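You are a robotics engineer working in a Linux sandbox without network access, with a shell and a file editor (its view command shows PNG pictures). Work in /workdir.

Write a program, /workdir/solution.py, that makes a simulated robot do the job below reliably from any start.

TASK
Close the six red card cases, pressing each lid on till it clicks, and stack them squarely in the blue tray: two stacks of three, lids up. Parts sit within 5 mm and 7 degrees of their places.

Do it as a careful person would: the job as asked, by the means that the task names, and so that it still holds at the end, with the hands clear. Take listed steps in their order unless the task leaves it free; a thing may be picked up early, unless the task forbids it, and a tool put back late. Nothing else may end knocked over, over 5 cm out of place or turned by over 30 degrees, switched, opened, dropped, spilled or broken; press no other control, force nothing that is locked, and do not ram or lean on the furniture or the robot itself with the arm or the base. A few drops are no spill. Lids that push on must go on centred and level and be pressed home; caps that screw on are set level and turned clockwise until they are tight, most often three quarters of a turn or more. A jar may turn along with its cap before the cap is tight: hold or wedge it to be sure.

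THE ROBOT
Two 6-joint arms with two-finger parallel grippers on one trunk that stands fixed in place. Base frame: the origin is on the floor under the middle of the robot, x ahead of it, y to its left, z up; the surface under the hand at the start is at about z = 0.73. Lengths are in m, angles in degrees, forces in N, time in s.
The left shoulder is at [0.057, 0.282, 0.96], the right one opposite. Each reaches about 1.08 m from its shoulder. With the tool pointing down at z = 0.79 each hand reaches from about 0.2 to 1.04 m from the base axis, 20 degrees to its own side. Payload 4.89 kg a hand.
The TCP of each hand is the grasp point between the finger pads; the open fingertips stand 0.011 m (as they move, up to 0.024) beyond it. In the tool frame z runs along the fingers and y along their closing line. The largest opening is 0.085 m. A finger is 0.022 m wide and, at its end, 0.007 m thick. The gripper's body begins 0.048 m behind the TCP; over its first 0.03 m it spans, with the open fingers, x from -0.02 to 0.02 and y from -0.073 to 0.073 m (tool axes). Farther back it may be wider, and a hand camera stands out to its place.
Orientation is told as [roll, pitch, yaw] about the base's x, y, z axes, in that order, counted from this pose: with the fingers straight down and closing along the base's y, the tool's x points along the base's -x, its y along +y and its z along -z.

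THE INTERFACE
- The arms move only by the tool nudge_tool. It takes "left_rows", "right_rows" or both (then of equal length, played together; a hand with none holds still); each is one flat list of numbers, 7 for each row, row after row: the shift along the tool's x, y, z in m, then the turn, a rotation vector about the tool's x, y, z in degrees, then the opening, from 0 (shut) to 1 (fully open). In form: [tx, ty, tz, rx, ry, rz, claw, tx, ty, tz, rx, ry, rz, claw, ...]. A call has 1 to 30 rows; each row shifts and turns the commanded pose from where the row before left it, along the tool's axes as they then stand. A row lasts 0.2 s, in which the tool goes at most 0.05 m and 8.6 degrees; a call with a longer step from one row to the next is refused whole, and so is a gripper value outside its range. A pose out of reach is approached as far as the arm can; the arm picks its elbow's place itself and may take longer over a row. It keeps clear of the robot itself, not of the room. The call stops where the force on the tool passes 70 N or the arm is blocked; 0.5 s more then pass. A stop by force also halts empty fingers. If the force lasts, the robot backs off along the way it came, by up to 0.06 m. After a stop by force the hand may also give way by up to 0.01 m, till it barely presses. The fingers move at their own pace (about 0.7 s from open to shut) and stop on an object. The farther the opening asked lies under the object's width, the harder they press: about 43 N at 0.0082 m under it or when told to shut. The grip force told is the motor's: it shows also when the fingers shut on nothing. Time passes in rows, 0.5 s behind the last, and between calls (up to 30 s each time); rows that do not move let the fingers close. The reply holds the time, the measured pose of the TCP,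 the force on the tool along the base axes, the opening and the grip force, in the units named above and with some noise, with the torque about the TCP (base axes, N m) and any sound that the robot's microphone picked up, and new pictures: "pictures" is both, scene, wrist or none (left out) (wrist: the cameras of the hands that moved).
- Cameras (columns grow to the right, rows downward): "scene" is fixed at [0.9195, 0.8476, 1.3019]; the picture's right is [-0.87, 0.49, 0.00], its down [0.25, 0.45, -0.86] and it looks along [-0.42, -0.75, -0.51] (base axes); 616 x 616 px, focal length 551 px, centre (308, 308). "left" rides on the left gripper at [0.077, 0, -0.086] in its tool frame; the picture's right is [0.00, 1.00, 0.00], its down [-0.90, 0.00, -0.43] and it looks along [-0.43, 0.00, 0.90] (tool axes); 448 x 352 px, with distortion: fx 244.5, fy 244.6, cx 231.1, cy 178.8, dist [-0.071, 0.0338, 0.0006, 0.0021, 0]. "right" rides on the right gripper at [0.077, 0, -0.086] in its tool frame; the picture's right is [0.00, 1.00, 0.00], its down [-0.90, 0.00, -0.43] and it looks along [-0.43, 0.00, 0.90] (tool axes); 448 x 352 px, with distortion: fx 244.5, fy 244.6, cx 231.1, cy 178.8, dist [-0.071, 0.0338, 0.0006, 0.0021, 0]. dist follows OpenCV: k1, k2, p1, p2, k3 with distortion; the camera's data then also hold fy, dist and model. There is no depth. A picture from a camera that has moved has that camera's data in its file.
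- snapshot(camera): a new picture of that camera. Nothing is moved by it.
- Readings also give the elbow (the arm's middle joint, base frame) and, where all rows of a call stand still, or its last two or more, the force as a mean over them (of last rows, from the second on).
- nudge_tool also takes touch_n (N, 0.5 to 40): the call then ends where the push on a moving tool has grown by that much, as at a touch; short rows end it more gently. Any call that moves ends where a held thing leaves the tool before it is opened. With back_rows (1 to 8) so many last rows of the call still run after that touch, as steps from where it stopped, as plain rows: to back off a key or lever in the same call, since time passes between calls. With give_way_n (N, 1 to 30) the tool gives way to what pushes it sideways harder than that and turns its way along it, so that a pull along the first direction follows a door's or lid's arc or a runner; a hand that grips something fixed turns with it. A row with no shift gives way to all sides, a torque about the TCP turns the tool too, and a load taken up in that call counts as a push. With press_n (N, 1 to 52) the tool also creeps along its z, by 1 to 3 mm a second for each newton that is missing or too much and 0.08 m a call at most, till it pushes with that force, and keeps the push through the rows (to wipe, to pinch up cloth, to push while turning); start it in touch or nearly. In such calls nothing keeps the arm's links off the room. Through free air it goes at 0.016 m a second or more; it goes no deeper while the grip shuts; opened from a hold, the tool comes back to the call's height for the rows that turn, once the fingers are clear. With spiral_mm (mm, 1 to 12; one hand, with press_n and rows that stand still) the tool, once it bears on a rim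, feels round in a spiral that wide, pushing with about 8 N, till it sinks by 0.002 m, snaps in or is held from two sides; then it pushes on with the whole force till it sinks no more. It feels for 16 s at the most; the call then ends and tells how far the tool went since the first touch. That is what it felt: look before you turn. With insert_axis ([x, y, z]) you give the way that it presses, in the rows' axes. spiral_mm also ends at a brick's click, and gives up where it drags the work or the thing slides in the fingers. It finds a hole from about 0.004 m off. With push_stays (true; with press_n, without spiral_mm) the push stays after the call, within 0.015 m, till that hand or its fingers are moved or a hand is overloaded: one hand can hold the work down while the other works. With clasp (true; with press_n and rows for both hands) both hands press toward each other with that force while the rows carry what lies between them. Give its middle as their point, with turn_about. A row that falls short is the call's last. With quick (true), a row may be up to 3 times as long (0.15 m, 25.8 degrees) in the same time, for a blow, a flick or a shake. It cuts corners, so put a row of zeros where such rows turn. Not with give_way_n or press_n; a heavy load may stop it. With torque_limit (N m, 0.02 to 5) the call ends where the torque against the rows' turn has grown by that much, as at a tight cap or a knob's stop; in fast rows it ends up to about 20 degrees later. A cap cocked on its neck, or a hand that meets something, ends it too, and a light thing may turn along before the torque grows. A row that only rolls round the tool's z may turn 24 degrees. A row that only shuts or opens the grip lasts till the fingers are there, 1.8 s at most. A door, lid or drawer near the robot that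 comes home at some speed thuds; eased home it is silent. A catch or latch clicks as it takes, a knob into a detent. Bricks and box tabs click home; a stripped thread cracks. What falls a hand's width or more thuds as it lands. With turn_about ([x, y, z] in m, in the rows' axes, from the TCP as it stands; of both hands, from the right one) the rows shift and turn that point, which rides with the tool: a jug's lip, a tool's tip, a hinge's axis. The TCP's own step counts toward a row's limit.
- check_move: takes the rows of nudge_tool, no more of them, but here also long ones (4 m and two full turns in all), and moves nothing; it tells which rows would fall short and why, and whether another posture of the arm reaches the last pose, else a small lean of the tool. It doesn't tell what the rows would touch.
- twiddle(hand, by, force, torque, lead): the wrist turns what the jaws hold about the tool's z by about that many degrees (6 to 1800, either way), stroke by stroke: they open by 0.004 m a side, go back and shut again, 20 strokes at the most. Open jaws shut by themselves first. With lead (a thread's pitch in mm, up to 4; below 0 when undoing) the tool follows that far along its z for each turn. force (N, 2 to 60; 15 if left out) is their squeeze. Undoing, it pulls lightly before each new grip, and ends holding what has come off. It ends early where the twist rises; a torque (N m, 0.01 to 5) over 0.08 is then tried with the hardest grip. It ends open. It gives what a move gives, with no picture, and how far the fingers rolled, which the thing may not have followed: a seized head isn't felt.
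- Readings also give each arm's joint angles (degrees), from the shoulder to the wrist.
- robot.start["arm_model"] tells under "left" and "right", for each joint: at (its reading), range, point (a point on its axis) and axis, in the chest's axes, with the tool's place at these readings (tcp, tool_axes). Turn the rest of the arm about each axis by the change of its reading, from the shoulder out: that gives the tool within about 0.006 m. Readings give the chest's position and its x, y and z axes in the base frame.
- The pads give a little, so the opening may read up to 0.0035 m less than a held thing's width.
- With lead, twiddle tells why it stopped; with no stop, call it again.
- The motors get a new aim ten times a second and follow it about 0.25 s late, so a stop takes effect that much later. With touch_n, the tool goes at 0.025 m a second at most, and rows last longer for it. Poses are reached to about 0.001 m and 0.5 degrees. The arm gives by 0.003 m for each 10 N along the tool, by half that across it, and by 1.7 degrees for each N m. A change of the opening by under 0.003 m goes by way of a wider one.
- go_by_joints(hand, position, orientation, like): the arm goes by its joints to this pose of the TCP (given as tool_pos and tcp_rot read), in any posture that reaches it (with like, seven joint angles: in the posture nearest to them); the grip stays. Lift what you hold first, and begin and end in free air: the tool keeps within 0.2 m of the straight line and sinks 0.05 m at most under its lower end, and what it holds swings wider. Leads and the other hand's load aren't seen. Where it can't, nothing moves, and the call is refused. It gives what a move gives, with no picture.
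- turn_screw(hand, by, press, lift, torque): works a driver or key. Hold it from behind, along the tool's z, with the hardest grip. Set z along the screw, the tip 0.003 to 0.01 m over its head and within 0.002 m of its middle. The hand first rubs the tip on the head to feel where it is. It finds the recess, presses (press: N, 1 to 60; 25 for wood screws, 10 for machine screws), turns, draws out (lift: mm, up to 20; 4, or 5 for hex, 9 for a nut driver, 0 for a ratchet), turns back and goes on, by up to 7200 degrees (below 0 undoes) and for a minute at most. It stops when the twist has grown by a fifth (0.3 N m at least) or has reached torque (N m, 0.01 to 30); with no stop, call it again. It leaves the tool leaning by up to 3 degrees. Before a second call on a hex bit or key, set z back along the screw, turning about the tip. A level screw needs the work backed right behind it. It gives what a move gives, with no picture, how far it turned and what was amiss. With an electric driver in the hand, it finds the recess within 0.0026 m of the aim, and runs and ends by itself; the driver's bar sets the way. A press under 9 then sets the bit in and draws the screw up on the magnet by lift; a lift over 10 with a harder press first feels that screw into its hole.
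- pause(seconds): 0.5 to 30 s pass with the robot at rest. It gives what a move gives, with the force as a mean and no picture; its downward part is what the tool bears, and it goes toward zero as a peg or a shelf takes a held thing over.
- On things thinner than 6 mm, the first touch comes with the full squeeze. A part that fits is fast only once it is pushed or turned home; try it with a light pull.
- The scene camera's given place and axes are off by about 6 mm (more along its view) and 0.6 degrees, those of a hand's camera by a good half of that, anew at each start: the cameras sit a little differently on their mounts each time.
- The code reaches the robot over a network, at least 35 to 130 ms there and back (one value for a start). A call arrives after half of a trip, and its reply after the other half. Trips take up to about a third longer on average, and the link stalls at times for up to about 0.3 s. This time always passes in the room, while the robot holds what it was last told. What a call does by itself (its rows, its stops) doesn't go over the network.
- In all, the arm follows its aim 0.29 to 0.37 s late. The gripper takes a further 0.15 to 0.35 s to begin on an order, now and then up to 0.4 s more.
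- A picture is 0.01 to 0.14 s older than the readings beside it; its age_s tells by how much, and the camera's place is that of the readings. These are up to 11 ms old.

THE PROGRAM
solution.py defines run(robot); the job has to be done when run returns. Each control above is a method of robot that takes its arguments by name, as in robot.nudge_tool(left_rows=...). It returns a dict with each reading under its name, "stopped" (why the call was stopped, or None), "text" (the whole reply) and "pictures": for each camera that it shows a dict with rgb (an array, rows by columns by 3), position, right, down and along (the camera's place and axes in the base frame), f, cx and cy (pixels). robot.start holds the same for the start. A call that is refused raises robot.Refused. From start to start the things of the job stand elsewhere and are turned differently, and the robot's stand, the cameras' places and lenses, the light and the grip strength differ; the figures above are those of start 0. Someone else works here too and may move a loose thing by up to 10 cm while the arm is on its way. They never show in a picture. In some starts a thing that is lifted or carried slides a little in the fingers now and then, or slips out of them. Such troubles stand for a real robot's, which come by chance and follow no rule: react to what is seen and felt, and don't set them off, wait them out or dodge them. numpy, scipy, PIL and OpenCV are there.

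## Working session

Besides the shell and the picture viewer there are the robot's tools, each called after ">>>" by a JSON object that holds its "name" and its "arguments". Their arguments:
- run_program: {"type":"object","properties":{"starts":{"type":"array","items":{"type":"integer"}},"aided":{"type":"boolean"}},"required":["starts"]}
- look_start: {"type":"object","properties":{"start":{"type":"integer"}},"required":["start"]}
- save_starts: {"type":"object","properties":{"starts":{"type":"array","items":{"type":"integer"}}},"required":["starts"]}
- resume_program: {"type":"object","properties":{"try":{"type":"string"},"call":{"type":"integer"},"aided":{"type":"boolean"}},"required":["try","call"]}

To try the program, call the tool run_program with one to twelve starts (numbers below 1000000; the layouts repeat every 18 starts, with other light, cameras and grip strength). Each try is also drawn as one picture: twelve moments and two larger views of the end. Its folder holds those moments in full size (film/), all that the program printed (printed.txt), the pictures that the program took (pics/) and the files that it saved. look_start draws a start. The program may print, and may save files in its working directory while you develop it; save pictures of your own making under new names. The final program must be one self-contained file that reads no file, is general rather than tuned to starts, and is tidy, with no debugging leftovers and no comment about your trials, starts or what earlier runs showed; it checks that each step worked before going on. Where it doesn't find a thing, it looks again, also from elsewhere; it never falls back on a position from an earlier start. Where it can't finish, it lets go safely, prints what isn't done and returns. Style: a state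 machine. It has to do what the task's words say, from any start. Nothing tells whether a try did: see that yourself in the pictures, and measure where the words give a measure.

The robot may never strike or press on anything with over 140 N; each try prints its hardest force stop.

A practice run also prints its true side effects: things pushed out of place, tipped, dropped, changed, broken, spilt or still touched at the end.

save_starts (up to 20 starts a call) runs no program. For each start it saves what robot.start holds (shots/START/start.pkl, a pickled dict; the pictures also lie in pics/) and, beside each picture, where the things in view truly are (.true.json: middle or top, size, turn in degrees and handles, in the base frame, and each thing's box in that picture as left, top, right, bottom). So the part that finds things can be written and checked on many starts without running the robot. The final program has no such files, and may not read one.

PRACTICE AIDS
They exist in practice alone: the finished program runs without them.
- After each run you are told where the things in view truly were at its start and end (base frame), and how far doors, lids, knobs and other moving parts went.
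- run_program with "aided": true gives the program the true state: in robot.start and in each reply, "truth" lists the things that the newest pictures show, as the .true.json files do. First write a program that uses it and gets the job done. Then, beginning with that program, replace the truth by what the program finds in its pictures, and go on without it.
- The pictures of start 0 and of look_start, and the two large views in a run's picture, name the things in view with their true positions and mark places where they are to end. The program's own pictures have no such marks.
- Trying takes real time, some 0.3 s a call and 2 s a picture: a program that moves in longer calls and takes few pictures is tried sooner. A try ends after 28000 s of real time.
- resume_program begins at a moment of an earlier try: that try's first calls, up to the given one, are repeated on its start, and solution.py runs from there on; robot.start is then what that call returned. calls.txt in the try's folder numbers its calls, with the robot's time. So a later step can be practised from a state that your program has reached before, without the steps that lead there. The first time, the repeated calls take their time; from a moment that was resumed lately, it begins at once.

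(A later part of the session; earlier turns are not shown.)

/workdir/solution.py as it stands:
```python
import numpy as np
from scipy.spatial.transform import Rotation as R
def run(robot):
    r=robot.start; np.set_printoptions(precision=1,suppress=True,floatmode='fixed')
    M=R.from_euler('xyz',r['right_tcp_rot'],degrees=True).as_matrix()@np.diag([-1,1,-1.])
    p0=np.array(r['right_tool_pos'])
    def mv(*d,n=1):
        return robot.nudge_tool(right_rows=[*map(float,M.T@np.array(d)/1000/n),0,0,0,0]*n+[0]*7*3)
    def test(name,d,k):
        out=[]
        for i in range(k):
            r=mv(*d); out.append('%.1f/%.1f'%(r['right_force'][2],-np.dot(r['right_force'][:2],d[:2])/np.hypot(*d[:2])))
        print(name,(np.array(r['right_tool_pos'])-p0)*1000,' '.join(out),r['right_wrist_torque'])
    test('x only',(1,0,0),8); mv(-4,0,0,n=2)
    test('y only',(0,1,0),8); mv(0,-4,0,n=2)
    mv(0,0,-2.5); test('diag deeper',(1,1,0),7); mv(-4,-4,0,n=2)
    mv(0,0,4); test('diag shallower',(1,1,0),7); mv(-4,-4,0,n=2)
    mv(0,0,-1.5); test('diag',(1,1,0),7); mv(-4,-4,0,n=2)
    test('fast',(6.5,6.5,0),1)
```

```bash
cd /workdir && cat src/g_job.py
```

```text
# ----------------------------------------------------------------------------- the job

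MAX_STEPS, MAX_TROUBLES = 260, 6
GOOD_MATCH = 0.55
TOUCH = 3.0                         # N
# How far along the board the left and the right hand look, how far across it, from what
# distance, with what heading and with what lean.
SURVEY_LOOKS = (((0.42, 0.08), -0.05, 0.40, 0, 30), ((0.25, 0.25), -0.05, 0.40, 0, 30),
                ((0.08, 0.42), -0.05, 0.40, 0, 30), ((0.05, 0.27), -0.02, 0.29, 80, 0),
                ((0.27, 0.05), -0.02, 0.29, 80, 0), ((0.40, 0.16), -0.02, 0.29, -80, 0),
                ((0.16, 0.40), -0.02, 0.29, -80, 0))


class Trouble(Exception):
    """Something is not as it was expected to be."""


@dataclass
class Load:
    """A part in a hand.  The grasp's pose follows what the hand's camera sees."""
    part: Thing
    grasp: Grasp

    @property
    def camera_end(self):
        """The end of the part that the hand's camera is over: 1 or -1."""
        return math.copysign(1, self.grasp.pose[0, 0])


class Job:
    """The state machine: each state is a method that does one step and returns the next state."""

    def __init__(self, link):
        self.link = link
        self.robot = Robot(link)
        self.world = self.planner = self.errand = None
        self.loads = {}
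        self.doubts = []        # poses that a close look did not bear out
        self.calibrated = self.surveyed = False
        self.troubles = 0

    def run(self):
        state = State.FIND_BOARD
        for _ in range(MAX_STEPS):
            if state is State.FINISH or self.troubles > MAX_TROUBLES:
                break
            try:
                state = getattr(self, state.name.lower())()
            except (Trouble, self.link.Refused) as trouble:
                print(f"{state.name}: {trouble}")
                self.troubles += 1
                state = State.RECOVER
        self.finish()

    # ------------------------------------------------------------------------ moving

    def play(self, paths, **options):
        """Plays paths that should run freely.  Returns whether they ended at a touch."""
        if any(path is None for path in paths.values()):
            raise Trouble("out of reach")
        finished = self.robot.play(paths, **options)
        for arm, load in list(self.loads.items()):
            if arm.opening < load.grasp.width - 0.012 or self.robot.lost(arm):
                del self.loads[arm]
                raise Trouble(f"the {load.part.kind.name} slipped out of the {arm.name} hand")
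            load.part.pose = arm.pose @ inverse(load.grasp.pose)
        if not finished and not self.robot.touched():
            raise Trouble(self.robot.reply["stopped"])
        return not finished

    def go(self, arm, *stops, **options):
        return self.play({arm: arm.route(*stops)}, **options)

    def feel(self, arm, goal, touch=TOUCH):
        """Moves slowly toward the goal.  Returns whether the hand met something on the way."""
        return self.play({arm: arm.route(goal, step=0.0017)}, touch_n=touch)

    def settle(self, arm, goal):
        """Goes to a pose nearby, and makes up for what the move misses it by."""
        for _ in range(3):
            self.go(arm, goal)
            if np.linalg.norm(difference(arm.pose, goal)[:3]) < 0.0009:
                break

    def grip(self, arm, opening):
        arm.claw = opening / MAX_OPENING
        self.play({arm: [arm.aim]}, rest=0)

    def way(self, arm, goal):
        """The lowest path to the goal on which the hand and its load clear everything."""
        points = gripper_points()
        if arm in self.loads:
            load = self.loads[arm]
            body = lattice(np.linspace(-HALF[0], HALF[0], 6), np.linspace(-HALF[1], HALF[1], 4), (0, HEIGHT))
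            points = np.vstack([load.grasp.points, apply(inverse(load.grasp.pose), body)])
        for level in min(arm.aim[2, 3], goal[2, 3]) + np.arange(0, 0.25, 0.015):
            first, last = (raised(pose, level - pose[2, 3]) if level > pose[2, 3] else pose for pose in (arm.aim, goal))
            legs = ([] if first is arm.aim else arm.line(arm.aim, first), arm.line(first, last),
                    [] if last is goal else arm.line(last, goal))
            if None not in legs and not self.world.blocked(
                    np.array([apply(pose, points) for pose in legs[1]]), 0.011).any():
                return legs[0] + legs[0][-1:] + legs[1] + legs[1][-1:] * bool(legs[2]) + legs[2]
        return None

    def travel(self, arm, goal, **options):
        self.play({arm: self.way(arm, goal)}, **options)

    def park(self, *arms):
        paths = {}
        for arm in arms:
            rest = flat_pose(0.45, 0.42 * arm.side, 1.0, 0) @ DOWN
            if np.linalg.norm(arm.aim[:3, 3] - rest[:3, 3]) > 0.02:
                paths[arm] = arm.route(rest) if self.world is None else self.way(arm, rest)
        if paths:
            self.play(paths, rest=0)

    # ----------------------------------------------------------------------- looking

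    def look(self, arm):
        return Picture(self.link.snapshot(camera=arm.name)["pictures"][arm.name], arm)

    def look_with_both(self, poses):
        poses = {arm: pose for arm, pose in zip(self.robot.arms, poses) if pose is not None}
        if poses:
            self.play({arm: arm.route(pose) if self.world is None else self.way(arm, pose)
                       for arm, pose in poses.items()}, rest=2)
        return [self.look(arm) for arm in poses]

    def confirm(self, thing, pictures):
        """Checks from close by that a thing is where it was, and refines its pose.

        A survey follows a failed check; if that finds the thing at the same place, it is believed."""
        seen = Thing(thing.kind, thing.pose)
        pictures = [picture.without([part for part in self.world.parts if part is not thing]) for picture in pictures]
        fit([seen], pictures, [on_the_level(0.002, 1)], (0.005, 0.003))
        if not belied(seen, pictures):
            change, doubt = difference(seen.pose, thing.pose), spread(0.0008, 0, 0, 0.4) * [1, 0.4, 1, 1, 1, 1]
            thing.pose = changed(thing.pose, (change - np.clip(change / 2, -doubt, doubt)) * (doubt > 0))
        elif not any(apart(thing.pose, pose) < 0.004 for pose in self.doubts):
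            self.doubts.append(thing.pose)
            raise Trouble(f"the {thing.kind.name} is not where it was")

    def look_in_hand(self, arm, picture):
        """Updates where the load sits in the hand.  Its end has to show against something not red."""
        load = self.loads[arm]
        picture = picture.without(self.world.parts + self.world.stacked)
        seen = Thing(load.part.kind, load.part.pose)
        fit([seen], [picture], [np.array([0.01, 0.001, 0.004, 0.002, 0.06, 0.003])], (0.016, 0.006, 0.003, 0.002))
        if belied(seen, [picture]):
            raise Trouble(f"the {seen.kind.name} is not where the hand took it")
        if np.any(np.abs(difference(seen.pose, load.part.pose)[[0, 2, 4]]) > [0.002, 0.0025, 0.04]):
            load.part.pose = seen.pose
            load.grasp = Grasp(inverse(seen.pose) @ arm.pose, load.grasp.opening, load.grasp.width, 0)

    def sight(self, arm, place, under, half):
        """Looks at the load, and past it at both ends of the thing under its place."""
        load, pictures = self.loads[arm], []
        others = [thing for thing in [load.part, *self.world.stacked] if thing.pose[2, 3] > under.pose[2, 3] + 0.002]
        for back in (0.071 + half, 0.09 - half):
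            tool = raised(place, HOVER) @ shift(-load.camera_end * back) @ load.grasp.pose
            if path := self.way(arm, tool):
                self.play({arm: path}, rest=2)
                picture = self.look(arm)
                if back > half:
                    self.look_in_hand(arm, picture)
                pictures.append(picture.without([load.part, *others]))
        self.confirm(under, pictures)

    def count_stack(self, pocket, pictures):
        """The cases that sit squarely in a pocket, judged by the height of the top one."""
        best, stack = GOOD_MATCH, []
        for level in range(STACK_HEIGHT):
            top = Thing(STACKED, self.world.place(pocket, level))
            fit([top], pictures, [spread(0.004, 0.0005, 0.1, 3)], (0.008, 0.004, 0.003))
            if (found := match(top, pictures)) > best:
                best, stack = found, [Thing(STACKED, self.world.place(pocket, below)) for below in range(level)] + [top]
        return stack

    def check_top(self, pocket):
        """Takes a stack's top case for a loose one again if it is not on its place."""
        stack = self.world.stacks[pocket]
        if stack:
            place = self.world.place(pocket, len(stack) - 1)
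            if apart(stack[-1].pose, place) > 0.0035 or abs(wrap(yaw_of(stack[-1].pose) - yaw_of(place), 180)) > 3.5:
                self.world.parts.append(Thing(CASE, stack.pop().pose))

    def find_fixtures(self, pictures):
        """Fits the tray and the rail, and looks for them afresh if they were moved."""
        world = self.world
        pictures = [picture.without(world.stacked) for picture in pictures]
        for thing in (world.tray, world.rail):
            fit([thing], pictures, [on_the_level(0.01, 3)], (0.012, 0.006))
            if match(thing, pictures, 0.004) < 0.6 and (found := find_one(pictures, thing.kind, world.board[:2, 3])):
                thing.pose = found.pose @ turn("z", 180 * (found.pose[:3, 0] @ thing.pose[:3, 0] < 0))
        if not self.calibrated:
            fit([world.tray, world.rail], pictures, [on_the_level(0.01, 3)] * 2, (0.006, 0.003), self.robot.arms)

    def find_parts(self, pictures):
        """The loose parts in the pictures.  The first time, this also calibrates the cameras."""
        fixtures = [self.world.tray, self.world.rail]
        parts = find_rectangles(pictures, LID, self.world.board[:2, 3], 2 * CASES)
        arms = () if self.calibrated else self.robot.arms
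        for reaches in ((0.012, 0.006, 0.003), (0.004, 0.003)):
            spreads = [on_the_level(0.01, 6) if self.world.overhang(thing.pose[:3, 3]) < -0.012 or thing in fixtures
                       else spread(0.01, 0.006, 4, 6) for thing in fixtures + parts]
            fit(fixtures + parts, pictures, spreads, reaches, arms)
            for part in parts:
                part.kind = classify(part, pictures)
        for thing in fixtures:
            thing.pose = flat_pose(*thing.pose[:2, 3], BOARD_Z, yaw_of(thing.pose))
        for part in parts:
            lay(part, pictures, self.world)
            part.kind = classify(part, pictures)
        return [part for part in parts if match(part, pictures) > 0.3]

    # ------------------------------------------------------------------------ states

    def find_board(self):
        for x, y in ((0.76, 0.0), (0.6, 0.0), (0.9, 0.0), (0.7, 0.2), (0.7, -0.2)):
            pictures = self.look_with_both([view_pose(arm, (x, y + 0.2 * arm.side, BOARD_Z), 0.48, 0)
                                            for arm in self.robot.arms])
            tray = find_one(pictures, TRAY, (x, y))
            rail = tray and find_one(pictures, RAIL, tray.pose[:2, 3])
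            if rail:
                self.world = World(tray, rail)
                self.planner = Planner(self.robot, self.world)
                return State.SURVEY
        print("The board with the tray is nowhere to be seen.")
        return State.FINISH

    def survey(self):
        world, pictures = self.world, []
        aside = 0.03 * np.array([math.sin(2.4 * self.troubles), math.cos(2.4 * self.troubles) - 1])
        for alongs, across, distance, heading, lean in SURVEY_LOOKS:
            pictures += self.look_with_both([
                view_pose(arm, apply(world.board, [aside[0] - arm.side * along, aside[1] / 2 + across, 0.01]),
                          distance, yaw_of(world.board) + 90 + heading, lean)
                for arm, along in zip(self.robot.arms, alongs)])
        self.find_fixtures(pictures)
        world.stacks = tuple(self.count_stack(pocket, pictures) for pocket in (0, 1))
        stacked, closed = world.stacked, world.of(CASE)
        world.parts = self.find_parts([picture.without(stacked) for picture in pictures])
        self.mark_cases(closed, CASES - len(stacked) - len(world.of(BASE)))
        done = len(stacked) + len(world.of(CASE))
        for pocket in (0, 1):
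            self.check_top(pocket)
        if not len(world.of(BASE)) == len(world.of(LID, UPTURNED)) == CASES - done:
            raise Trouble("the parts that show do not add up to six cases")
        self.calibrated = self.surveyed = True
        return State.PLAN

    def mark_cases(self, closed, count):
        """A closed case looks like a lid: the cases are the lids nearest to where cases were."""
        lids = self.world.of(LID)
        if lids and count >= len(self.world.of(LID, UPTURNED)):
            closed = lids
        if lids and closed:
            distances = np.array([[apart(case.pose, lid.pose) for lid in lids] for case in closed])
            for _, index in zip(range(count), linear_sum_assignment(np.sqrt(distances))[1]):
                lids[index].kind = CASE

    def plan(self):
        if not self.world.parts:
            return State.FINISH if self.surveyed else State.SURVEY
        self.errand = self.planner.next_errand()
        if self.errand is None:
            raise Trouble("no part that is left can be taken")
        self.surveyed = False
        return State.SLIDE if self.errand.then is State.SLIDE else State.PICK

    def straddle(self, arm, part, grasp):
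        """Checks that the part is still there and brings the open fingers down beside it."""
        self.park(self.robot.other(arm))
        arm.claw = 1.0
        self.travel(arm, raised(part.pose @ grasp.pose, HOVER), rest=2)
        self.confirm(part, [self.look(arm)])
        if grasp.opening < MAX_OPENING:
            self.grip(arm, grasp.opening)
        for aside in (0, 0.0018, -0.0018):
            tool = part.pose @ grasp.pose @ shift(y=aside)
            self.settle(arm, raised(tool, 0.022))
            if not self.feel(arm, tool) or arm.pose[2, 3] < tool[2, 3] + 0.002:
                return
        raise Trouble("a finger comes down on something")

    def slide(self):
        arm, part, grasp, distance = self.errand.arm, self.errand.part, self.errand.grasp, self.errand.goal
        self.straddle(arm, part, grasp)
        if self.feel(arm, drawn(part, grasp, distance), touch=8):
            raise Trouble(f"the {part.kind.name} does not slide")
        part.pose = part.pose @ shift(y=distance)
        self.go(arm, raised(part.pose @ grasp.pose, 0.004), raised(part.pose @ grasp.pose, HOVER), rest=2)
        self.confirm(part, [self.look(arm)])
        return State.PLAN

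    def pick(self):
        arm, part, grasp = self.errand.arm, self.errand.part, self.errand.grasp
        self.straddle(arm, part, grasp)
        self.take(arm, part, grasp)
        self.world.parts.remove(part)
        self.go(arm, raised(arm.aim, HOVER), rest=0)
        return self.errand.then

    def take(self, arm, part, grasp):
        """Shuts the fingers, which bring the part's middle between them."""
        self.grip(arm, 0.0)
        if not grasp.width - 0.009 < arm.opening < grasp.width + 0.004:
            raise Trouble(f"the fingers did not close on the {part.kind.name}")
        sunk = difference(arm.pose, part.pose @ grasp.pose)
        held = grasp.pose @ shift(sunk[0], 0, sunk[2]) @ spin([0, sunk[4], 0])
        self.loads[arm] = Load(part, Grasp(held, grasp.opening, grasp.width, 0))

    def release(self, arm):
        load = self.loads.pop(arm)
        self.grip(arm, load.grasp.opening)
        return load.part

    def hand_over(self):
        giver, taker = self.errand.arm, self.robot.other(self.errand.arm)
        meeting = self.planner.meeting(giver, self.loads[giver].grasp)
        if meeting is None:
            raise Trouble("the hands cannot meet")
        _, giving, grasp = meeting
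        self.travel(giver, giving)
        lid = Thing(LID, self.loads[giver].part.pose @ TURN_OVER)
        taker.claw = 1.0
        self.travel(taker, lid.pose @ grasp.pose @ shift(z=-0.09))
        self.go(taker, lid.pose @ grasp.pose @ shift(z=-HOVER), rest=2)
        pictures = [self.look(taker)]
        fit([lid], pictures, [np.array([0.01, 0.002, 0.005, 0.01, 0.08, 0.01])], (0.016, 0.008, 0.004, 0.002))
        if match(lid, pictures, 0.0015) < 0.4:
            raise Trouble("the lid is not where the other hand should hold it")
        tool = lid.pose @ grasp.pose
        self.settle(taker, tool @ shift(z=-0.022))
        if self.feel(taker, tool):
            raise Trouble("a finger met the lid")
        self.take(taker, lid, grasp)
        self.release(giver)
        self.go(giver, giver.aim @ shift(z=-0.08), rest=0)
        self.park(giver)
        if any(self.planner.seats(taker, self.loads[taker].grasp, taker.aim)):
            return State.CLOSE
        self.errand.goal = None
        return State.MOVE

    def close(self):
        (arm, load), = self.loads.items()
        seat = cheapest(self.planner.seats(arm, load.grasp, arm.aim))
        if seat is None:
            raise Trouble("no base is within reach")
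        _, base, end = seat
        clicks = self.robot.clicks
        for attempt in range(4):
            self.sight(arm, base.pose @ turn("z", end), base, HALF[0])
            ways = self.planner.hookings(arm, load.grasp, base.pose @ turn("z", end))
            if not ways:
                raise Trouble("the base is out of reach")
            above, *way = ways[attempt % len(ways)]
            tool = base.pose @ flat_pose(0, 0, LID_ON, end) @ load.grasp.pose
            self.go(arm, raised(above, 0.01))
            self.settle(arm, above)
            if not any(self.feel(arm, pose, touch=4.5) for pose in way):
                self.feel(arm, raised(tool, -0.003))
            if arm.pose[2, 3] < tool[2, 3] + 0.005:
                return self.press(arm, base, clicks)
            self.go(arm, raised(arm.aim, 0.02), rest=0)
        raise Trouble("the lid does not go on")

    def press(self, arm, base, clicks):
        """Presses the lid home, with the hand that holds it or else with shut fingertips."""
        start = arm.aim
        for depth in (0.0055, 0.0075):
            if self.robot.clicks == clicks:
                self.play({arm: arm.route(raised(start, -depth), step=0.0015)}, rest=3)
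        self.go(arm, arm.pose, rest=0)
        self.release(arm)
        base.kind = CASE
        self.go(arm, raised(arm.aim, HOVER), rest=0)
        if self.robot.clicks == clicks:
            self.press_on_top(arm, base)
        return State.PLAN

    def press_on_top(self, arm, case):
        self.grip(arm, 0.0)
        clicks = self.robot.clicks
        for along in (0, -0.035, 0.035):
            tool = (shift(*apply(case.pose, [along, 0, CASE_HEIGHT + tip_depth(0)]))
                    @ turn("z", yaw_of(arm.aim) + 180) @ DOWN)
            self.go(arm, raised(tool, 0.012))
            self.feel(arm, raised(tool, -0.014), touch=25)
            self.go(arm, raised(tool, 0.02), rest=0)
            if self.robot.clicks > clicks:
                return
        print("A lid did not click.")

    def set_down(self, arm, pose):
        """Lowers the load till it touches.  Lets go and returns it if that is at this pose."""
        load = self.loads[arm]
        tool = pose @ load.grasp.pose
        self.travel(arm, raised(tool, 0.04))
        self.settle(arm, raised(tool, 0.014))
        if not self.feel(arm, raised(tool, -0.005)) or arm.pose[2, 3] > tool[2, 3] + 0.004:
            self.go(arm, raised(tool, 0.04), rest=0)
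            return None
        part = self.release(arm)
        part.pose = pose
        self.go(arm, raised(arm.aim, HOVER), rest=0)
        return part

    def put_on_board(self, arm, goal=None):
        """Sets the load down at the goal, or on the nearest free spot that takes it."""
        spots = self.world.free_spots()
        for _ in range(4):
            if goal is None:
                nearest = sorted(spots, key=lambda spot: apart(spot, arm.aim))
                landings = self.planner.landings(arm, self.loads[arm].grasp, arm.aim, nearest)
                landing = cheapest(itertools.islice(landings, 30))
                if landing is None:
                    break
                goal = landing[1]
            if part := self.set_down(arm, goal):
                self.world.parts.append(part)
                return
            spots, goal = [spot for spot in spots if apart(spot, goal) > 0.1], None
        raise Trouble("there is no free spot to set the part down")

    def move(self):
        arm, = self.loads
        self.put_on_board(arm, self.errand.goal)
        return State.PLAN

    def stack(self):
        (arm, load), = self.loads.items()
        choice = cheapest(self.planner.pockets(arm, load.grasp, arm.aim))
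        if choice is None:
            raise Trouble("no pocket is within reach")
        _, pocket, end = choice
        stack = self.world.stacks[pocket]
        under, half = (stack[-1], HALF[0]) if stack else (self.world.tray, TRAY.half[1])
        self.sight(arm, self.world.place(pocket, len(stack)) @ turn("z", end), under, half)
        place = self.world.place(pocket, len(stack)) @ turn("z", end)
        case = self.set_down(arm, place)
        if case is None:
            raise Trouble("the case does not come to rest at its place")
        case.kind = STACKED
        stack.append(case)
        view = view_pose(arm, apply(place, [0, 0, CASE_HEIGHT]), 0.2, yaw_of(arm.aim) + 180)
        if view is not None:
            self.travel(arm, view)
        self.confirm(case, [self.look(arm)])
        self.check_top(pocket)
        return State.PLAN

    def recover(self):
        """Frees and empties the hands, so that everything can be looked at afresh."""
        if self.errand is not None:
            self.planner.failures.append(self.errand)
            self.errand = None
        self.empty_hands()
        return State.FIND_BOARD if self.world is None else State.SURVEY

    def empty_hands(self):
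        for arm in self.robot.arms:
            if arm not in self.loads:
                if arm.claw < 1:
                    self.grip(arm, min(MAX_OPENING, arm.opening + 0.016))
                if arm.aim[2, 3] < 0.95:
                    self.go(arm, arm.aim @ shift(z=-0.05), rest=0)
                arm.claw = 1.0
        for arm in list(self.loads):
            self.park(self.robot.other(arm))
            self.put_on_board(arm)

    def finish(self):
        try:
            self.empty_hands()
            self.park(*self.robot.arms)
        except (Trouble, self.link.Refused) as trouble:
            print(f"FINISH: {trouble}")
        if self.world is None:
            print("Not done: no case is closed or stacked.")
        elif self.surveyed and not self.world.parts:
            print("Done: six closed cases stand in the tray, in two stacks of three.")
        else:
            stacked = len(self.world.stacked)
            print(f"Not done: {CASES - stacked} cases are not stacked, "
                  f"and {len(self.world.of(BASE))} of them are not closed.")


def run(robot):
    Job(robot).run()
```

```bash
cd /workdir && cat dev/c6.py && cat dev/lib.py && cat dev/build.sh && cat dev/ed.py && cat dev/fake.py && ls runs dev
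```

```text
exec(open('/workdir/dev/lib.py').read())
np.set_printoptions(precision=1,suppress=True,linewidth=200,floatmode='fixed',sign=' ')
def in_hand(part,picture,others):
    picture=picture.without(others); cv2.fillPoly(picture.clear,[GRIPPER],1); picture.clear[-3:]=0
    best=[]
    for pivot in (0,-10,10):
        seen=Thing(part.kind,part.pose@shift(z=.013)@turn('y',pivot)@shift(z=-.013))
        fit([seen],[picture],[np.array([0.006,0.001,0.005,0.003,0.1,0.004])],(0.012,0.006,0.003,0.002))
        h,v=tally(seen,[picture],.001); best.append((h.sum()-.5*v.sum()+4*(pivot==0),seen,h,v))
    return max(best,key=lambda b:b[0])
R={1:[],2:[]}
for C in all_checks(sys.argv[1]):
    for c0,c in zip(C.all,C.all[1:]):
        if c0['what']=='look_in_hand' and c['what']=='confirm':
            pics=C.pics(c)
            for k,p in enumerate(pics):
                p.clear=Picture(dict(C.D['log'][p.i][2]['pictures'][p.arm.name],rgb=np.zeros((352,448,3))),p.arm).clear
                a=p.arm; j=[q for q in range(p.i) if C.D['log'][q][0]=='nudge_tool']; a.read(C.D['log'][j[-1]][2]); now=a.pose
                a.read(C.D['log'][[q for q in j if q<c0['pics'][0][0]][-1]][2]); th=TH(c0['thing']); th.pose=now@inverse(a.pose)@th.pose
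                s,seen,h,v=in_hand(th,p,[TH(x) for x in c['parts']+c['stacked']])
                T=[t for t in C.D['log'][p.i][2]['truth'] if ('lid' if th.kind is LID else 'base') in t['name']]
                cc=apply(seen.pose,[0,0,.011]); t=min(T,key=lambda t:np.linalg.norm(cc-t['centre'])); e=(cc-t['centre'])*1000
                R[k+1].append((C.run+a.name,e,seen.pose[:3,:3]*[np.sign(apply(inverse(seen.pose),p.pose[:3,3])[0]),1,1],tilt_of(seen.pose)-t['tilt'],h,v,p.i,th.kind.name,t['tilt']))
off={g:np.median([x[1] for x in R[1]+R[2] if x[0]==g],axis=0)*[1,1,0] for g in {x[0] for x in R[1]}}
for k,L in R.items():
    E=np.array([[*(x[1]-off[x[0]])@x[2],x[3]] for x in L]); print(k,len(E),'mean',E.mean(0),'sd',E.std(0),'hits',np.mean([x[4] for x in L],0),np.mean([x[5] for x in L],0),'min match',np.sort([x[4].sum()/x[5].sum() for x in L])[:6]*100)
    for e,x in zip(E,L):
        if np.abs(e).max()>2.2: print('  ',x[0],x[6:],e,x[4],x[5])
import glob,pickle,sys
src=''.join(open(f).read() for f in sorted(glob.glob('/workdir/src/*.py')))
exec(compile(src,'all','exec'))
RUNS=[18,19,20,21,22,23,24,26]
def load(r,pre='007'):
    D=pickle.load(open(f'/workdir/runs/{pre}_start{r}/log.pkl','rb'))
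    arms={n:Arm(n,D['start']) for n in('left','right')}
    pics=[Picture(l['pic'],arms[l['hand']]) for l in D['log']]
    truth={}
    for l in D['log']:
        for t in l['truth']: truth[(t['name'],tuple(np.round(t['centre'],2)))]=t
    return D,arms,pics,list(truth.values())
def true_kind(t):
    if 'tray' in t['name']: return TRAY
    if 'base' in t['name']: return BASE
    if 'lid' in t['name']: return UPTURNED if t['tilt']>90 else LID
def nearest(truth,th):
    c=apply(th.pose,[0,0,th.kind.height/2])
    t=min([t for t in truth if true_kind(t)],key=lambda t:np.linalg.norm(c-t['centre']))
    return t,(c-t['centre'])*1000,wrap(yaw_of(th.pose)-t['yaw'],180)
def draw(pic,things,reach=0.003,z=2):
    im=cv2.resize(np.uint8(np.clip(255*(np.clip(pic.rgb,0,255)/255)**0.6,0,255)),None,fx=z,fy=z,interpolation=cv2.INTER_CUBIC)
    for th in things:
        pts=pic.outline(th)[0]
        for q in pic.project(apply(th.pose,pts)):
            if abs(q).max()<2000: cv2.circle(im,tuple(np.int32(np.round(((q+.5)*z-.5)*16))),10,(255,255,0),-1,cv2.LINE_AA,4)
        e=pic.edges(th,reach)
        if len(e.points):
            m=e.misfit()[0]; px=pic.project(apply(th.pose,e.points))-m[:,None]*e.normals
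            for q in px: cv2.circle(im,tuple(np.int32(np.round(((q+.5)*z-.5)*16))),12,(0,255,255),-1,cv2.LINE_AA,4)
    return im
def save(ims,n=2):
    while len(ims)%n: ims.append(ims[0]*0)
    cv2.imwrite('/workdir/w.png',np.vstack([np.hstack(ims[i:i+n]) for i in range(0,len(ims),n)])[...,::-1])
KINDS={k.name:k for k in(BASE,LID,UPTURNED,CASE,STACKED)}
class Run:
    def __init__(s,run):
        s.D=pickle.load(open(f'/workdir/runs/{run}/rec.pkl','rb')); s.ctx=pickle.load(open(f'/workdir/runs/{run}/ctx.pkl','rb'))
        s.c={c['i']:c for c in s.ctx if 'cam' in c}; s.arms={n:Arm(n,s.D['start']) for n in('left','right')}
    def pic(s,i,mount=True):
        c=s.c[i]; p=s.D['log'][i][2]['pictures'][c['cam']]; arm=s.arms[c['cam']]
        if mount: arm.mount=c['mount']
        return Picture(dict(p,rgb=cv2.imdecode(p['rgb'],1)),arm)
    def parts(s,i): return [Thing(KINDS[k],p.copy()) for k,p in s.c[i]['parts']]
    def true(s,i): return [Thing(true_kind(t),flat_pose(*t['centre'][:2],t['centre'][2]-true_kind(t).height/2,t['yaw'])) for t in s.c[i]['truth'] if true_kind(t)]
def surveys(runs=None):
    """yields name, arms, 8 pictures, truth, close pictures [(pic,truth)]"""
    for r in RUNS:
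        if runs and f'007_start{r}' not in runs: continue
        D,arms,pics,truth=load(r); yield f'007_{r}',arms,pics[:8],truth,[(p,l['truth']) for p,l in zip(pics[8:],D['log'][8:])]
    for d in sorted(glob.glob('/workdir/runs/*/ctx.pkl')):
        run=d.split('/')[-2]
        if runs and run not in runs: continue
        R=Run(run); ids=[i for i,c in R.c.items() if c['where'].startswith('survey')]
        for k in range(0,len(ids)-7,8):
            for a in R.arms.values(): a.mount=np.eye(4)
            truth={}
            for i in ids[k:k+8]:
                for t in R.c[i]['truth']: truth[(t['name'],tuple(np.round(t['centre'],2)))]=t
            end=ids[k+8] if k+8<len(ids) else 1e9
            yield f'{run}_{k//8}',R.arms,[R.pic(i,False) for i in ids[k:k+8]],list(truth.values()),[(R.pic(i,False),c['truth']) for i,c in R.c.items() if ids[k]<i<end and c['where'].startswith('pick')]
KINDS.update({k.name:k for k in(TRAY,RAIL)})
class Checks:
    def __init__(s,run):
        s.run=run; s.D=pickle.load(open(f'/workdir/runs/{run}/rec.pkl','rb')); s.all=pickle.load(open(f'/workdir/runs/{run}/chk.pkl','rb')); s.arms={n:Arm(n,s.D['start']) for n in('left','right')}
    def pics(s,c,mount=True):
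        out=[]
        for n,a in s.arms.items(): a.mount=c['mounts'][n] if mount else np.eye(4)
        for i,h,clear in c['pics']:
            p=s.D['log'][i][2]['pictures'][h]; q=Picture(dict(p,rgb=cv2.imdecode(p['rgb'],1)),s.arms[h]); q.clear=np.float32(np.unpackbits(clear).reshape(q.clear.shape)); q.i=i; out.append(q)
        return out
    def truth(s,c):
        T={}
        for i,_,_ in c['pics']:
            for t in s.D['log'][i][2].get('truth') or []: T[(t['name'],tuple(np.round(t['centre'],2)))]=t
        return [t for t in T.values() if t['name'].startswith(('red case','stacking'))]
def TH(x): return Thing(KINDS[x[0]],x[1].copy())
def all_checks(pat='0*'): return [Checks(d.split('/')[-2]) for d in sorted(glob.glob(f'/workdir/runs/{pat}/chk.pkl'))]
cd /workdir; cat src/*.py > solution.py; if [ "$1" = rec ]; then cat dev/rec.py >> solution.py; fi; python3 -m py_compile solution.py; rm -rf __pycache__; wc -l solution.py
def edit(path,*pairs):
    path='/workdir/'+path
    s=open(path).read()
    for a,b in pairs:
        assert s.count(a)==1,(path,a,s.count(a))
        s=s.replace(a,b)
    open(path,'w').write(s)
def between(path,a,b):
    s=open('/workdir/'+path).read(); i=s.index(a); return s[i:s.index(b,i)]
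exec(open('/workdir/dev/lib.py').read())
import json,time
np.set_printoptions(precision=3,suppress=True,linewidth=160)
def layout(s):
    T={}
    for c in('scene','left','right'):
        for t in json.load(open(f'/workdir/shots/{s}/pics/000_{c}.true.json'))['things']: T[(t['name'],tuple(t['centre']))]=t
    import os
    if os.path.exists('/workdir/dev/layouts.pkl'):
        L=pickle.load(open('/workdir/dev/layouts.pkl','rb'))
        if s in L: return L[s]
    return list(T.values())
class Fake:
    class Refused(Exception): pass
    def __init__(s,n,seed=0,trouble=0.0,move=None):
        s.start=pickle.load(open(f'/workdir/shots/{n%18}/start.pkl','rb')); s.rng=np.random.default_rng(seed); s.trouble=trouble
        T=layout(n%18); s.t=0; s.calls=0; s.pics=0; s.notes=[]
        b=[t for t in T if 'board' in t['name']][0]
        M=np.eye(4) if move is None else shift(*move[:2])@shift(*b['centre'][:2])@turn('z',move[2])@shift(*-np.array(b['centre'][:2]))
        B=M@flat_pose(*b['centre'][:2],BOARD_Z,b['yaw']); s.w=World(Thing(TRAY,B@shift(y=.04)),Thing(RAIL,B@shift(y=.166)))
        for t in T:
            if 'case' in t['name']:
                k=true_kind(t); tilt=abs(wrap(t['tilt'],180)); P=M@flat_pose(*t['centre'],t['yaw'])
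                if tilt:
                    loc=apply(inverse(s.w.board),P[:3,3])[:2]; ax=np.argmax(np.abs(loc)-BOARD_HALF); d=s.w.board[:3,ax]*np.sign(loc[ax])
                    R=spin(np.radians(tilt)*np.cross([0,0,1],d)); P[:3,:3]=R[:3,:3]@P[:3,:3]
                s.w.parts.append(Thing(k,P@shift(z=-.011)))
        s.arms={h:Arm(h,s.start) for h in('left','right')}
        for a in s.arms.values():
            a.held=None; a.true_mount=shift(*s.rng.normal(0,.003,3))@spin(s.rng.normal(0,.005,3)); a.f=np.zeros(3); a.tq=np.zeros(3)
    def note(s,m): s.notes.append(m)
    def support(s,part):
        top=BOARD_Z if s.w.overhang(part.pose[:3,3])<0 else TABLE_Z; rim=None
        pts=apply(part.pose,lattice(np.linspace(-.062,.062,9),np.linspace(-.0395,.0395,7),[0]))
        loc=apply(inverse(s.w.tray.pose),pts)
        if ((abs(loc[:,0])<.106)&(abs(loc[:,1])<.0705)).any():
            top=BOARD_Z+(.0057 if ((abs(abs(loc[:,0])-.058)<.043)&(abs(loc[:,1])<.0655)).all() else .014)
        for o in s.w.parts:
            if o is part or any(a.held and a.held[0] is o for a in s.arms.values()) or o.pose[2,3]>part.pose[2,3]+.001: continue
            loc=apply(inverse(o.pose),pts)
            if (np.abs(loc[:,:2])<HALF).all(1).any():
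                z=o.pose[2,3]+o.kind.height
                if part.kind is LID and o.kind is BASE:
                    off=apply(inverse(o.pose),part.pose[:3,3])[:2]
                    if tilt_of(part.pose)>1 and np.abs(off).max()<.007: s.hooked=o
                    if getattr(s,'hooked',None) is o:
                        if np.abs(off).max()>.009: s.hooked=None
                        if tilt_of(part.pose)<1 and loc[:,2].min()<.022: o.pose=o.pose@shift(*(off-np.clip(off,-.0009,.0009)))
                        z=o.pose[2,3]+.004; rim=o
                if z>top: top=z
        return top,rim
    def nudge_tool(s,touch_n=None,**rows):
        s.calls+=1; stopped=None; heard=''
        R={h[:-5]:np.array(v).reshape(-1,7) for h,v in rows.items()}
        assert len({len(v) for v in R.values()})==1
        for v in R.values():
            assert len(v)<=30 and np.linalg.norm(v[:,:3],axis=1).max()<=.05 and np.linalg.norm(v[:,3:6],axis=1).max()<=8.6 and 0<=v[:,6].min()<=v[:,6].max()<=1,v
        for i in range(len(v)):
            s.t+=.2
            for h,v in R.items():
                a=s.arms[h]; r=v[i]; sub=10 if touch_n else 2
                for k in range(sub):
                    if k==0: P0=a.aim
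                    a.aim=P0@shift(*r[:3]*(k+1)/sub)@spin(np.radians(r[3:6])*(k+1)/sub); a.pose=a.aim; a.f=np.zeros(3); a.tq=np.zeros(3); pen=0
                    if a.held:
                        part,rel=a.held; part.pose=a.pose@rel
                        if part.kind in(LID,UPTURNED) and part.pose[2,2]<-0.0:
                            part.kind=LID if part.kind is UPTURNED else UPTURNED
                            for o in s.arms.values():
                                if o.held and o.held[0] is part: o.held=(part,o.held[1]@TURN_OVER)
                            part.pose=part.pose@TURN_OVER
                        top,base=s.support(part); pen=top-part.pose[2,3]
                        if pen>0.0002 and tilt_of(part.pose)<20:
                            a.pose=raised(a.aim,pen); part.pose=raised(part.pose,pen); a.f[2]=pen/.0003
                            for o in s.w.of(BASE):
                                if apart(o.pose,part.pose)<.01: c=o.pose[:3,3]-part.pose[:3,3]; c[2]=0; c=c/(np.linalg.norm(c)+1e-9)*.05; a.tq=np.cross(c,a.f)
                            if base is not None and pen>.0025:
                                heard='heard: snap'; s.w.parts.remove(base); part.kind=CASE; part.pose=raised(part.pose,base.pose[2,3]-part.pose[2,3]); a.held=(part,inverse(a.pose)@part.pose)
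                            if pen>.008: s.note(f'RAM {pen:.3f}')
                    if touch_n and not a.held and a.opening>.084 and abs(apply(P0,r[:3])[2]-P0[2,3])<.001:
                        for o in s.w.parts:
                            q=apply(inverse(o.pose),apply(a.pose,[[0,-.0425,.011],[0,.0425,.011]])); w=.0368 if o.kind is BASE else .0395
                            if abs(q[:,0]).max()<.01 and abs(q[:,1].mean())<.01 and q[:,2].max()<.0215: o.pose=o.pose@shift(y=min(0,q[:,1].max()-w)+max(0,q[:,1].min()+w)); s.drawn=o
                    else: s.drawn=None
                    keep=s.w.parts; s.w.parts=[p for p in keep if not (p.kind is BASE and apart(p.pose,a.pose)<.012) and p is not s.drawn and not any(o.held and o.held[0] is p for o in s.arms.values())]; hit=s.w.blocked(apply(a.pose,gripper_points(max(a.opening,.002),a.opening)),-.0003,s.pinched(a)).any(); s.w.parts=keep
                    if hit and not touch_n: s.note(f'COLLISION {h} {a.pose[:3,3]}')
                    if touch_n and (hit or a.f[2]>touch_n): stopped='the force on the tool changed by as much as was asked'; a.aim=a.pose; break
                lo,hi=a.low.copy(),a.high.copy(); a.low=lo-[4,4,8,4,8,4]; a.high=hi+[4,4,4,4,8,4]
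                if a.joints(a.pose) is None: s.note(f'SHORT {h} {a.pose[:3,3]}')
                a.low,a.high=lo,hi
                s.fingers(a,r[6]*.085)
                if a.held and np.linalg.norm(r[:3])>.02 and s.rng.random()<s.trouble*.02:
                    part,rel=a.held
                    if s.rng.random()<.5: a.held=(part,rel@shift(s.rng.normal(0,.005))); s.note('slide')
                    else: a.held=None; a.opening=0; s.settle(part); s.note('slip'); stopped=f'({h} hand): it left the tool'
            if len(R)==2 or True:
                L,Rr=s.arms.values()
                d=np.linalg.norm(apply(L.pose,gripper_points(.085))[:,None]-apply(Rr.pose,gripper_points(.085))[None],axis=2).min() if np.linalg.norm(L.pose[:3,3]-Rr.pose[:3,3])<.35 else 1
                if d<.006: s.note(f'HANDS {d:.3f}')
            if stopped: break
        if s.rng.random()<s.trouble*.01:
            loose=[p for p in s.w.parts if p.lies_flat]
            if loose:
                p=loose[s.rng.integers(len(loose))]; sp=[q for q in s.w.free_spots(p) if .02<apart(q,p.pose)<.1]
                if sp and not any(np.linalg.norm(a.pose[:3,3]-p.pose[:3,3])<.15 for a in s.arms.values()): p.pose=sp[s.rng.integers(len(sp))]; s.note('moved')
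        s.t+=.75
        rep=dict(stopped=stopped,text=heard,time=round(s.t,1))
        for h,a in s.arms.items():
            rep[h+'_tool_pos']=a.pose[:3,3]; rep[h+'_tcp_rot']=Rotation.from_matrix((a.pose@DOWN)[:3,:3]).as_euler('xyz',degrees=True)
            rep[h+'_force']=a.f; rep[h+'_wrist_torque']=a.tq; rep[h+'_opening']=a.opening
        return rep
    def pinched(s,a):
        for p in s.w.parts:
            loc=apply(inverse(p.pose),a.pose[:3,3])
            if a.opening<.03 and p.kind in(BASE,UPTURNED) and (np.abs(loc[:2])<HALF+.02).all() and loc[2]<.07: return p
    def settle(s,part):
        part.pose=flat_pose(*part.pose[:3,3],yaw_of(part.pose)); top,_=s.support(part)
        if part.pose[2,3]-top>.004: s.note(f'DROP {part.pose[2,3]-top:.3f}')
        part.pose[2,3]=top
    def fingers(s,a,want):
        if a.held:
            if want>a.opening:
                part=a.held[0]; a.held=None; a.opening=want
                if not any(o.held and o.held[0] is part for o in s.arms.values()): s.settle(part)
            return
        if want<a.opening-.001 and want<.001:
            tip=apply(a.pose,[0,0,.01])
            for p in s.w.parts:
                loc=apply(inverse(p.pose),tip); rel=inverse(a.pose)@p.pose
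                if not -.005<loc[2]<p.kind.height+.002: continue
                if a.opening>.08 and abs(loc[0])<.06 and abs(loc[1])<.003 and abs(rel[1,1])>.99:
                    if abs(rel[1,3])>.002 or abs(rel[1,0])>.03: s.note(f'OFF {rel[1,3]:.4f} {rel[1,0]:.3f}')
                    rel=spin(np.cross(rel[:3,1],[0,np.sign(rel[1,1]),0]))@rel; rel[1,3]=0; a.held=(p,rel); a.opening=.0743 if p.kind is BASE else .0798; return
                if a.opening<.03 and p.kind in(BASE,UPTURNED) and abs(np.max(np.abs(loc[:2])-HALF)+.003)<.006: a.held=(p,rel); a.opening=.001; return
        a.opening=want
    def snapshot(s,camera):
        s.pics+=1; a=s.arms[camera]; C=np.eye(4); al=np.array([-.43,0,.9]); al/=np.linalg.norm(al)
        C[:3,:3]=np.column_stack([[0,1,0],np.cross(al,[0,1,0]),al]); C[:3,3]=.077,0,-.086; G=a.pose@C; W=inverse(G@a.true_mount); eye=(G@a.true_mount)[:3,3]
        Z=2; im=np.full((352*Z,448*Z,3),(100,130,110),np.uint8)
        def pr(P):
            Q=apply(W,P)
            if (Q[:,2]<.01).all(): return None
            if (Q[:,2]<.01).any():
                Q=np.array([q for q in Q if q[2]>=.01]+[p+(q-p)*(.01-p[2])/(q[2]-p[2]) for p in Q for q in Q if p[2]<.01<q[2]])
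            return cv2.convexHull(np.float32((Q[:,:2]/Q[:,2:]*244.5+[231.1,178.8])*Z-.5))
        def fill(h,c,clip=None):
            if h is None: return
            if clip is not None:
                ar,h=cv2.intersectConvexConvex(h,clip)
                if h is None: return
            cv2.fillConvexPoly(im,np.int32(np.round(h*16)),c,cv2.LINE_8,4)
        def rect(th,ins,z): x,y=th.kind.half-ins-.0001; return apply(th.pose,lattice((-x,x),(-y,y),[z]))
        fill(pr(rect(Thing(BOARD,s.w.board),0,0)),(140,140,140)); fill(pr(s.w.rail.corners()),(170,140,90)); fill(pr(s.w.tray.corners()),(90,130,200))
        for th in sorted(s.w.parts,key=lambda t:(round(t.pose[2,3],2),-np.linalg.norm(t.pose[:3,3]-eye))):
            if apply(inverse(th.pose),eye)[2]<0 and th.kind in(LID,UPTURNED): th=Thing(LID if th.kind is UPTURNED else UPTURNED,th.pose@TURN_OVER)
            fill(pr(np.vstack([rect(th,*p) for p in th.kind.profile])),(70,8,8))
            if th.kind in(LID,CASE): fill(pr(rect(th,*th.kind.profile[-1])),(190,45,45))
            else:
                rim=pr(rect(th,.004,HEIGHT))
                if rim is None: continue
                fill(pr(rect(th,.004,.002)),(180,40,40),rim)
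                if th.kind is BASE: fill(pr(apply(th.pose,lattice((DIVIDER-.0005,DIVIDER+.0005),(-.036,.036),(.002,.022)))),(50,5,5),rim)
        im=cv2.resize(im,(448,352),interpolation=cv2.INTER_AREA)
        return dict(pictures={camera:dict(rgb=im,position=G[:3,3],right=G[:3,0],down=G[:3,1],along=G[:3,2],f=244.5,cx=231.1,cy=178.8)})
    def result(s):
        ok=0
        for pk in(0,1):
            for l in range(3):
                P=s.w.place(pk,l); ok+=any(p.kind is CASE and np.linalg.norm(p.pose[:3,3]-P[:3,3])<.003 for p in s.w.parts)
        return ok
def trial(n,verbose=False,**kw):
    global MAX_TROUBLES,MAX_STEPS
    MAX_STEPS=120 if not kw.get('trouble') else 260
    MAX_TROUBLES=5 if not kw.get('trouble') else 30
    f=Fake(n,**kw)
    if len(f.w.parts)!=12: print(n,'incomplete layout',len(f.w.parts)); return
    seq=[]; t0=time.time(); job=Job(f)
    orig=job.straddle
    def pick(*args):
        e=job.errand; g=e.grasp
        seq.append(f"{e.then.name[0] if e.then is not State.SLIDE else 'D'}{e.arm.name[0]}{e.part.kind.name[0] if e.then in (State.MOVE,State.SLIDE) else ''}{int(round(tilt_of(g.pose))) or ''}{'w' if g.width<.01 else ''}")
        if verbose: print(seq[-1],e.part.pose[:3,3],round(e.cost,1),e.goal if np.ndim(e.goal)==0 else e.goal[:3,3])
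        return orig(*args)
    job.straddle=pick; job.run()
    print(n,'OK' if f.result()==6 else 'FAIL',f'{f.t:.0f}s calls {f.calls} pics {f.pics} cpu {time.time()-t0:.0f}',' '.join(seq),f.notes[:6],flush=True)
    return f,job
if __name__=='__main__':
    for n in sys.argv[1:]: trial(int(n),len(sys.argv)==2)
dev:
b2.py
b3.py
b4.py
b5.py
base0.py
base1.py
bench.py
build.sh
c1.py
c2.py
c3.py
c4.py
c5.py
c6.py
chk.py
collect.py
d1.py
d2.py
d3.py
d4.py
d5.py
d6.py
d7.py
e1.py
e2.py
e3.py
e4.py
ed.py
fake.py
grip_geo.py
h1.py
kin.py
lay.py
layouts.pkl
lib.py
m1.py
m2.py
mont.py
mont2.py
mont3.py
r1.py
r2.py
r3.py
rec.py
rp.py
s1.py
s2.py
seg.py
sh.sh
v.py
v1.py
v10.py
v2.py
v3.py
v4.py
v5.py
v6.py
v7.py
v8.py
v9.py
x1.py

runs:
002_start4
003_start13
004_start13
005_start13
006_start13
007_start18
007_start19
007_start20
007_start21
007_start22
007_start23
007_start24
007_start26
008_start36
008_start37
008_start40
008_start49
009_start1
010_start54
010_start55
010_start64
010_start67
011_start55
011_start67
012_start72
012_start73
012_start74
012_start75
012_start76
012_start79
013_start72
014_start72
```

```bash
cd /workdir && export OMP_NUM_THREADS=1 && cat dev/rec.py dev/c1.py dev/rp.py dev/v.py dev/sh.sh && python3 dev/c6.py '012*'
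```

```text
import pickle as _pickle, traceback as _tb
class _Rec:
    def __init__(s, r): s.r=r; s.start=r.start; s.Refused=r.Refused; s.log=[]; s.state=''
    def __getattr__(s, name):
        def call(**kw):
            try: rep=getattr(s.r,name)(**kw)
            except s.r.Refused as e:
                s.log.append((name,kw,str(e))); raise
            keep=dict(rep); keep['pictures']={c:dict(p,rgb=cv2.imencode('.png',p['rgb'])[1]) for c,p in (rep.get('pictures') or {}).items()}
            s.log.append((name,kw,keep)); return rep
        return call
def run(robot):
    rec=_Rec(robot)
    try: Job(rec).run()
    except Exception: print(_tb.format_exc()[-900:])
    finally: _pickle.dump(dict(start=robot.start,log=rec.log),open('rec.pkl','wb'))
# replay runs with their own code; keep every close check and every survey with its pictures and the truth
import sys; sys.path.insert(0,'/workdir/dev')
from rp import *
import numpy as np, pickle
for run in sys.argv[1:]:
    G=setup(run); out=[]; last={}; truth={}
    def hook(i,name,kw,rep):
        if name=='snapshot': last['i']=i
    P=G['Picture']; init=P.__init__
    def pinit(s,shot,arm): init(s,shot,arm); s.i=last['i']
    P.__init__=pinit
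    J=G['Job']
    def things(L): return [(t.kind.name,t.pose.copy()) for t in L]
    def wrapm(name,desc):
        f=getattr(J,name)
        def g(s,*a):
            rec=dict(what=name,where=where(),mounts={x.name:x.mount.copy() for x in s.robot.arms},parts=things(s.world.parts),stacked=things(s.world.stacked),
                     fixtures=things([s.world.tray,s.world.rail]),loads=things([l.part for l in s.loads.values()]),ok=False,**desc(s,*a)); out.append(rec)
            r=f(s,*a); rec['ok']=True; rec['after']=desc(s,*a); return r
        setattr(J,name,g)
    pics=lambda L:[(p.i,p.arm.name,np.packbits(p.clear>0)) for p in L]
    wrapm('confirm',lambda s,t,L,*a:dict(thing=things([t])[0],pics=pics(L)))
    wrapm('look_in_hand',lambda s,arm,p:dict(thing=things([s.loads[arm].part])[0],pics=pics([p] if not isinstance(p,list) else p)))
    wrapm('find_fixtures',lambda s,L:dict(pics=pics(L),calibrated=s.calibrated))
    link=Replay(run,hook); job=J(link); G['print']=lambda *a:None
    try: job.run()
    except End: pass
    pickle.dump(out,open(f'/workdir/runs/{run}/chk.pkl','wb'))
# replay a recorded try with the code that ran it; usage: rp.py RUN [from to]
import sys,pickle,re,inspect
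def setup(run):
    code=open(f'/workdir/runs/{run}/solution.py').read().split('\nimport pickle as _pickle')[0]
    G={'__name__':'sol'}; import types; m=types.ModuleType('sol'); sys.modules['sol']=m; G=m.__dict__
    exec(compile(code,'sol','exec'),G); return G
class End(BaseException): pass
class Replay:
    class Refused(Exception): pass
    def __init__(s,run,hook=None):
        D=pickle.load(open(f'/workdir/runs/{run}/rec.pkl','rb')); s.start=D['start']; s.log=D['log']; s.i=0; s.hook=hook
    def get(s,i):
        import cv2
        rep=dict(s.log[i][2]); rep['pictures']={c:dict(p,rgb=cv2.imdecode(p['rgb'],1)) for c,p in rep['pictures'].items()}; return rep
    def __getattr__(s,name):
        def call(**kw):
            if s.i>=len(s.log): raise End
            n,k,rep=s.log[s.i]; assert n==name,(s.i,n,name)
            if isinstance(rep,str): s.i+=1; raise s.Refused(rep)
            rep=s.get(s.i); s.i+=1
            if s.hook: s.hook(s.i-1,name,kw,rep)
            return rep
        return call
def where():
    return '/'.join(f.function for f in inspect.stack(0)[::-1] if f.filename=='sol' and f.function not in('run','play','go','<listcomp>'))
if __name__=='__main__':
    import numpy as np
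    np.set_printoptions(precision=1,suppress=True,linewidth=200,floatmode='fixed')
    G=setup(sys.argv[1]); lo,hi=(int(sys.argv[2]),int(sys.argv[3])) if len(sys.argv)>2 else (0,0)
    def hook(i,name,kw,rep):
        if not lo<=i<=hi: return
        if name=='snapshot': print(i,where(),'pic',kw['camera']); return
        for a in job.robot.arms:
            if a.name+'_rows' in kw:
                p=np.array(rep[a.name+'_tool_pos'])*1000
                print(i,where(),a.name[0],len(kw[a.name+'_rows'])//7,'t',rep['time'],p,'err',p-a.aim[:3,3]*1000,'F',np.array(rep[a.name+'_force']),'T',[round(x,2) for x in rep[a.name+'_wrist_torque']],rep[a.name+'_opening'],re.sub('stopped in row|the commanded.*| hand|the force on the tool','',rep['stopped'] or '')[:60],*[l for l in rep['text'].split('\n') if l.startswith('heard')])
    link=Replay(sys.argv[1],hook); job=G['Job'](link)
    G['print']=lambda *a: print('   >>',link.i-1,*a)
    try: job.run()
    except End: pass
# show recorded pictures: RUN:i ...
exec(open('/workdir/dev/lib.py').read())
ims=[]; D={}
for spec in sys.argv[2:]:
    run,i=spec.split(':')
    if run not in D: D[run]=pickle.load(open(f'/workdir/runs/{run}/rec.pkl','rb'))
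    rep=D[run]['log'][int(i)][2]; p,=rep['pictures'].values(); im=np.uint8(255*(cv2.imdecode(p['rgb'],1)/255)**.7); cv2.putText(im,spec[-6:],(2,14),0,.5,(255,255,0)); ims.append(im)
save(ims,int(sys.argv[1]))
awk -v a=$2 -v b=$3 '{n=($1==">>")?$2:$1} n>=a && n<=b' /tmp/l$1.txt | sed 's/changed by as much as was asked/TOUCH/; s/  */ /g; s/<genexpr>.//; s/recover.empty_hands.put_on_board/rec/' | cut -c1-${4:-150}
1 96 mean [-0.4  0.1 -0.7 -0.1] sd [ 0.9  0.5  0.7  1.6] hits [ 33.9  31.4  32.9  29.4] [ 38.7  36.0  39.0  36.4] min match [ 58.1  59.4  61.3  63.6  64.1  72.7]
   012_start74right (421, 'lid', 16) [ 0.5  1.5 -4.1 -8.9] [ 20.0  39.0  16.0  18.0] [ 40.0  40.0  40.0  40.0]
   012_start74right (434, 'lid', 11) [-0.1  1.5 -3.9 -8.6] [ 27.0  32.0  15.0  24.0] [ 40.0  40.0  40.0  40.0]
   012_start74right (448, 'lid', 9) [ 6.9  1.0 -2.3 -8.7] [ 23.0   0.0  39.0  33.0] [ 40.0   4.0  40.0  40.0]
2 96 mean [ 0.1  0.1 -0.6 -0.2] sd [ 1.4  0.5  0.7  1.5] hits [ 16.3  18.5  30.1  28.5] [ 18.3  19.5  36.6  35.5] min match [ 52.2  55.8  59.5  63.6  65.6  68.6]
   012_start72left (280, 'lid', 8) [-2.6 -0.4 -0.1 -1.0] [ 38.0   0.0  27.0  24.0] [ 38.0   0.0  29.0  31.0]
   012_start74left (268, 'lid', 6) [ 1.9 -0.8 -1.3 -5.0] [  0.0   0.0  33.0  33.0] [  0.0   0.0  40.0  37.0]
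   012_start74right (423, 'lid', 13) [ 7.7  1.2 -2.9 -5.3] [ 21.0   0.0  31.0  28.0] [ 40.0   2.0  40.0  40.0]
   012_start74right (436, 'lid', 9) [ 7.2  1.2 -1.8 -8.2] [ 24.0   0.0  35.0  34.0] [ 40.0   4.0  40.0  40.0]
   012_start74right (450, 'lid', 9) [ 6.4  1.1 -2.4 -8.7] [ 22.0   0.0  39.0  32.0] [ 40.0   4.0  40.0  40.0]
   012_start76right (405, 'case', 0) [-0.4  0.4 -2.2  2.9] [  5.0  24.0  23.0  14.0] [  7.0  40.0  40.0  24.0]
```

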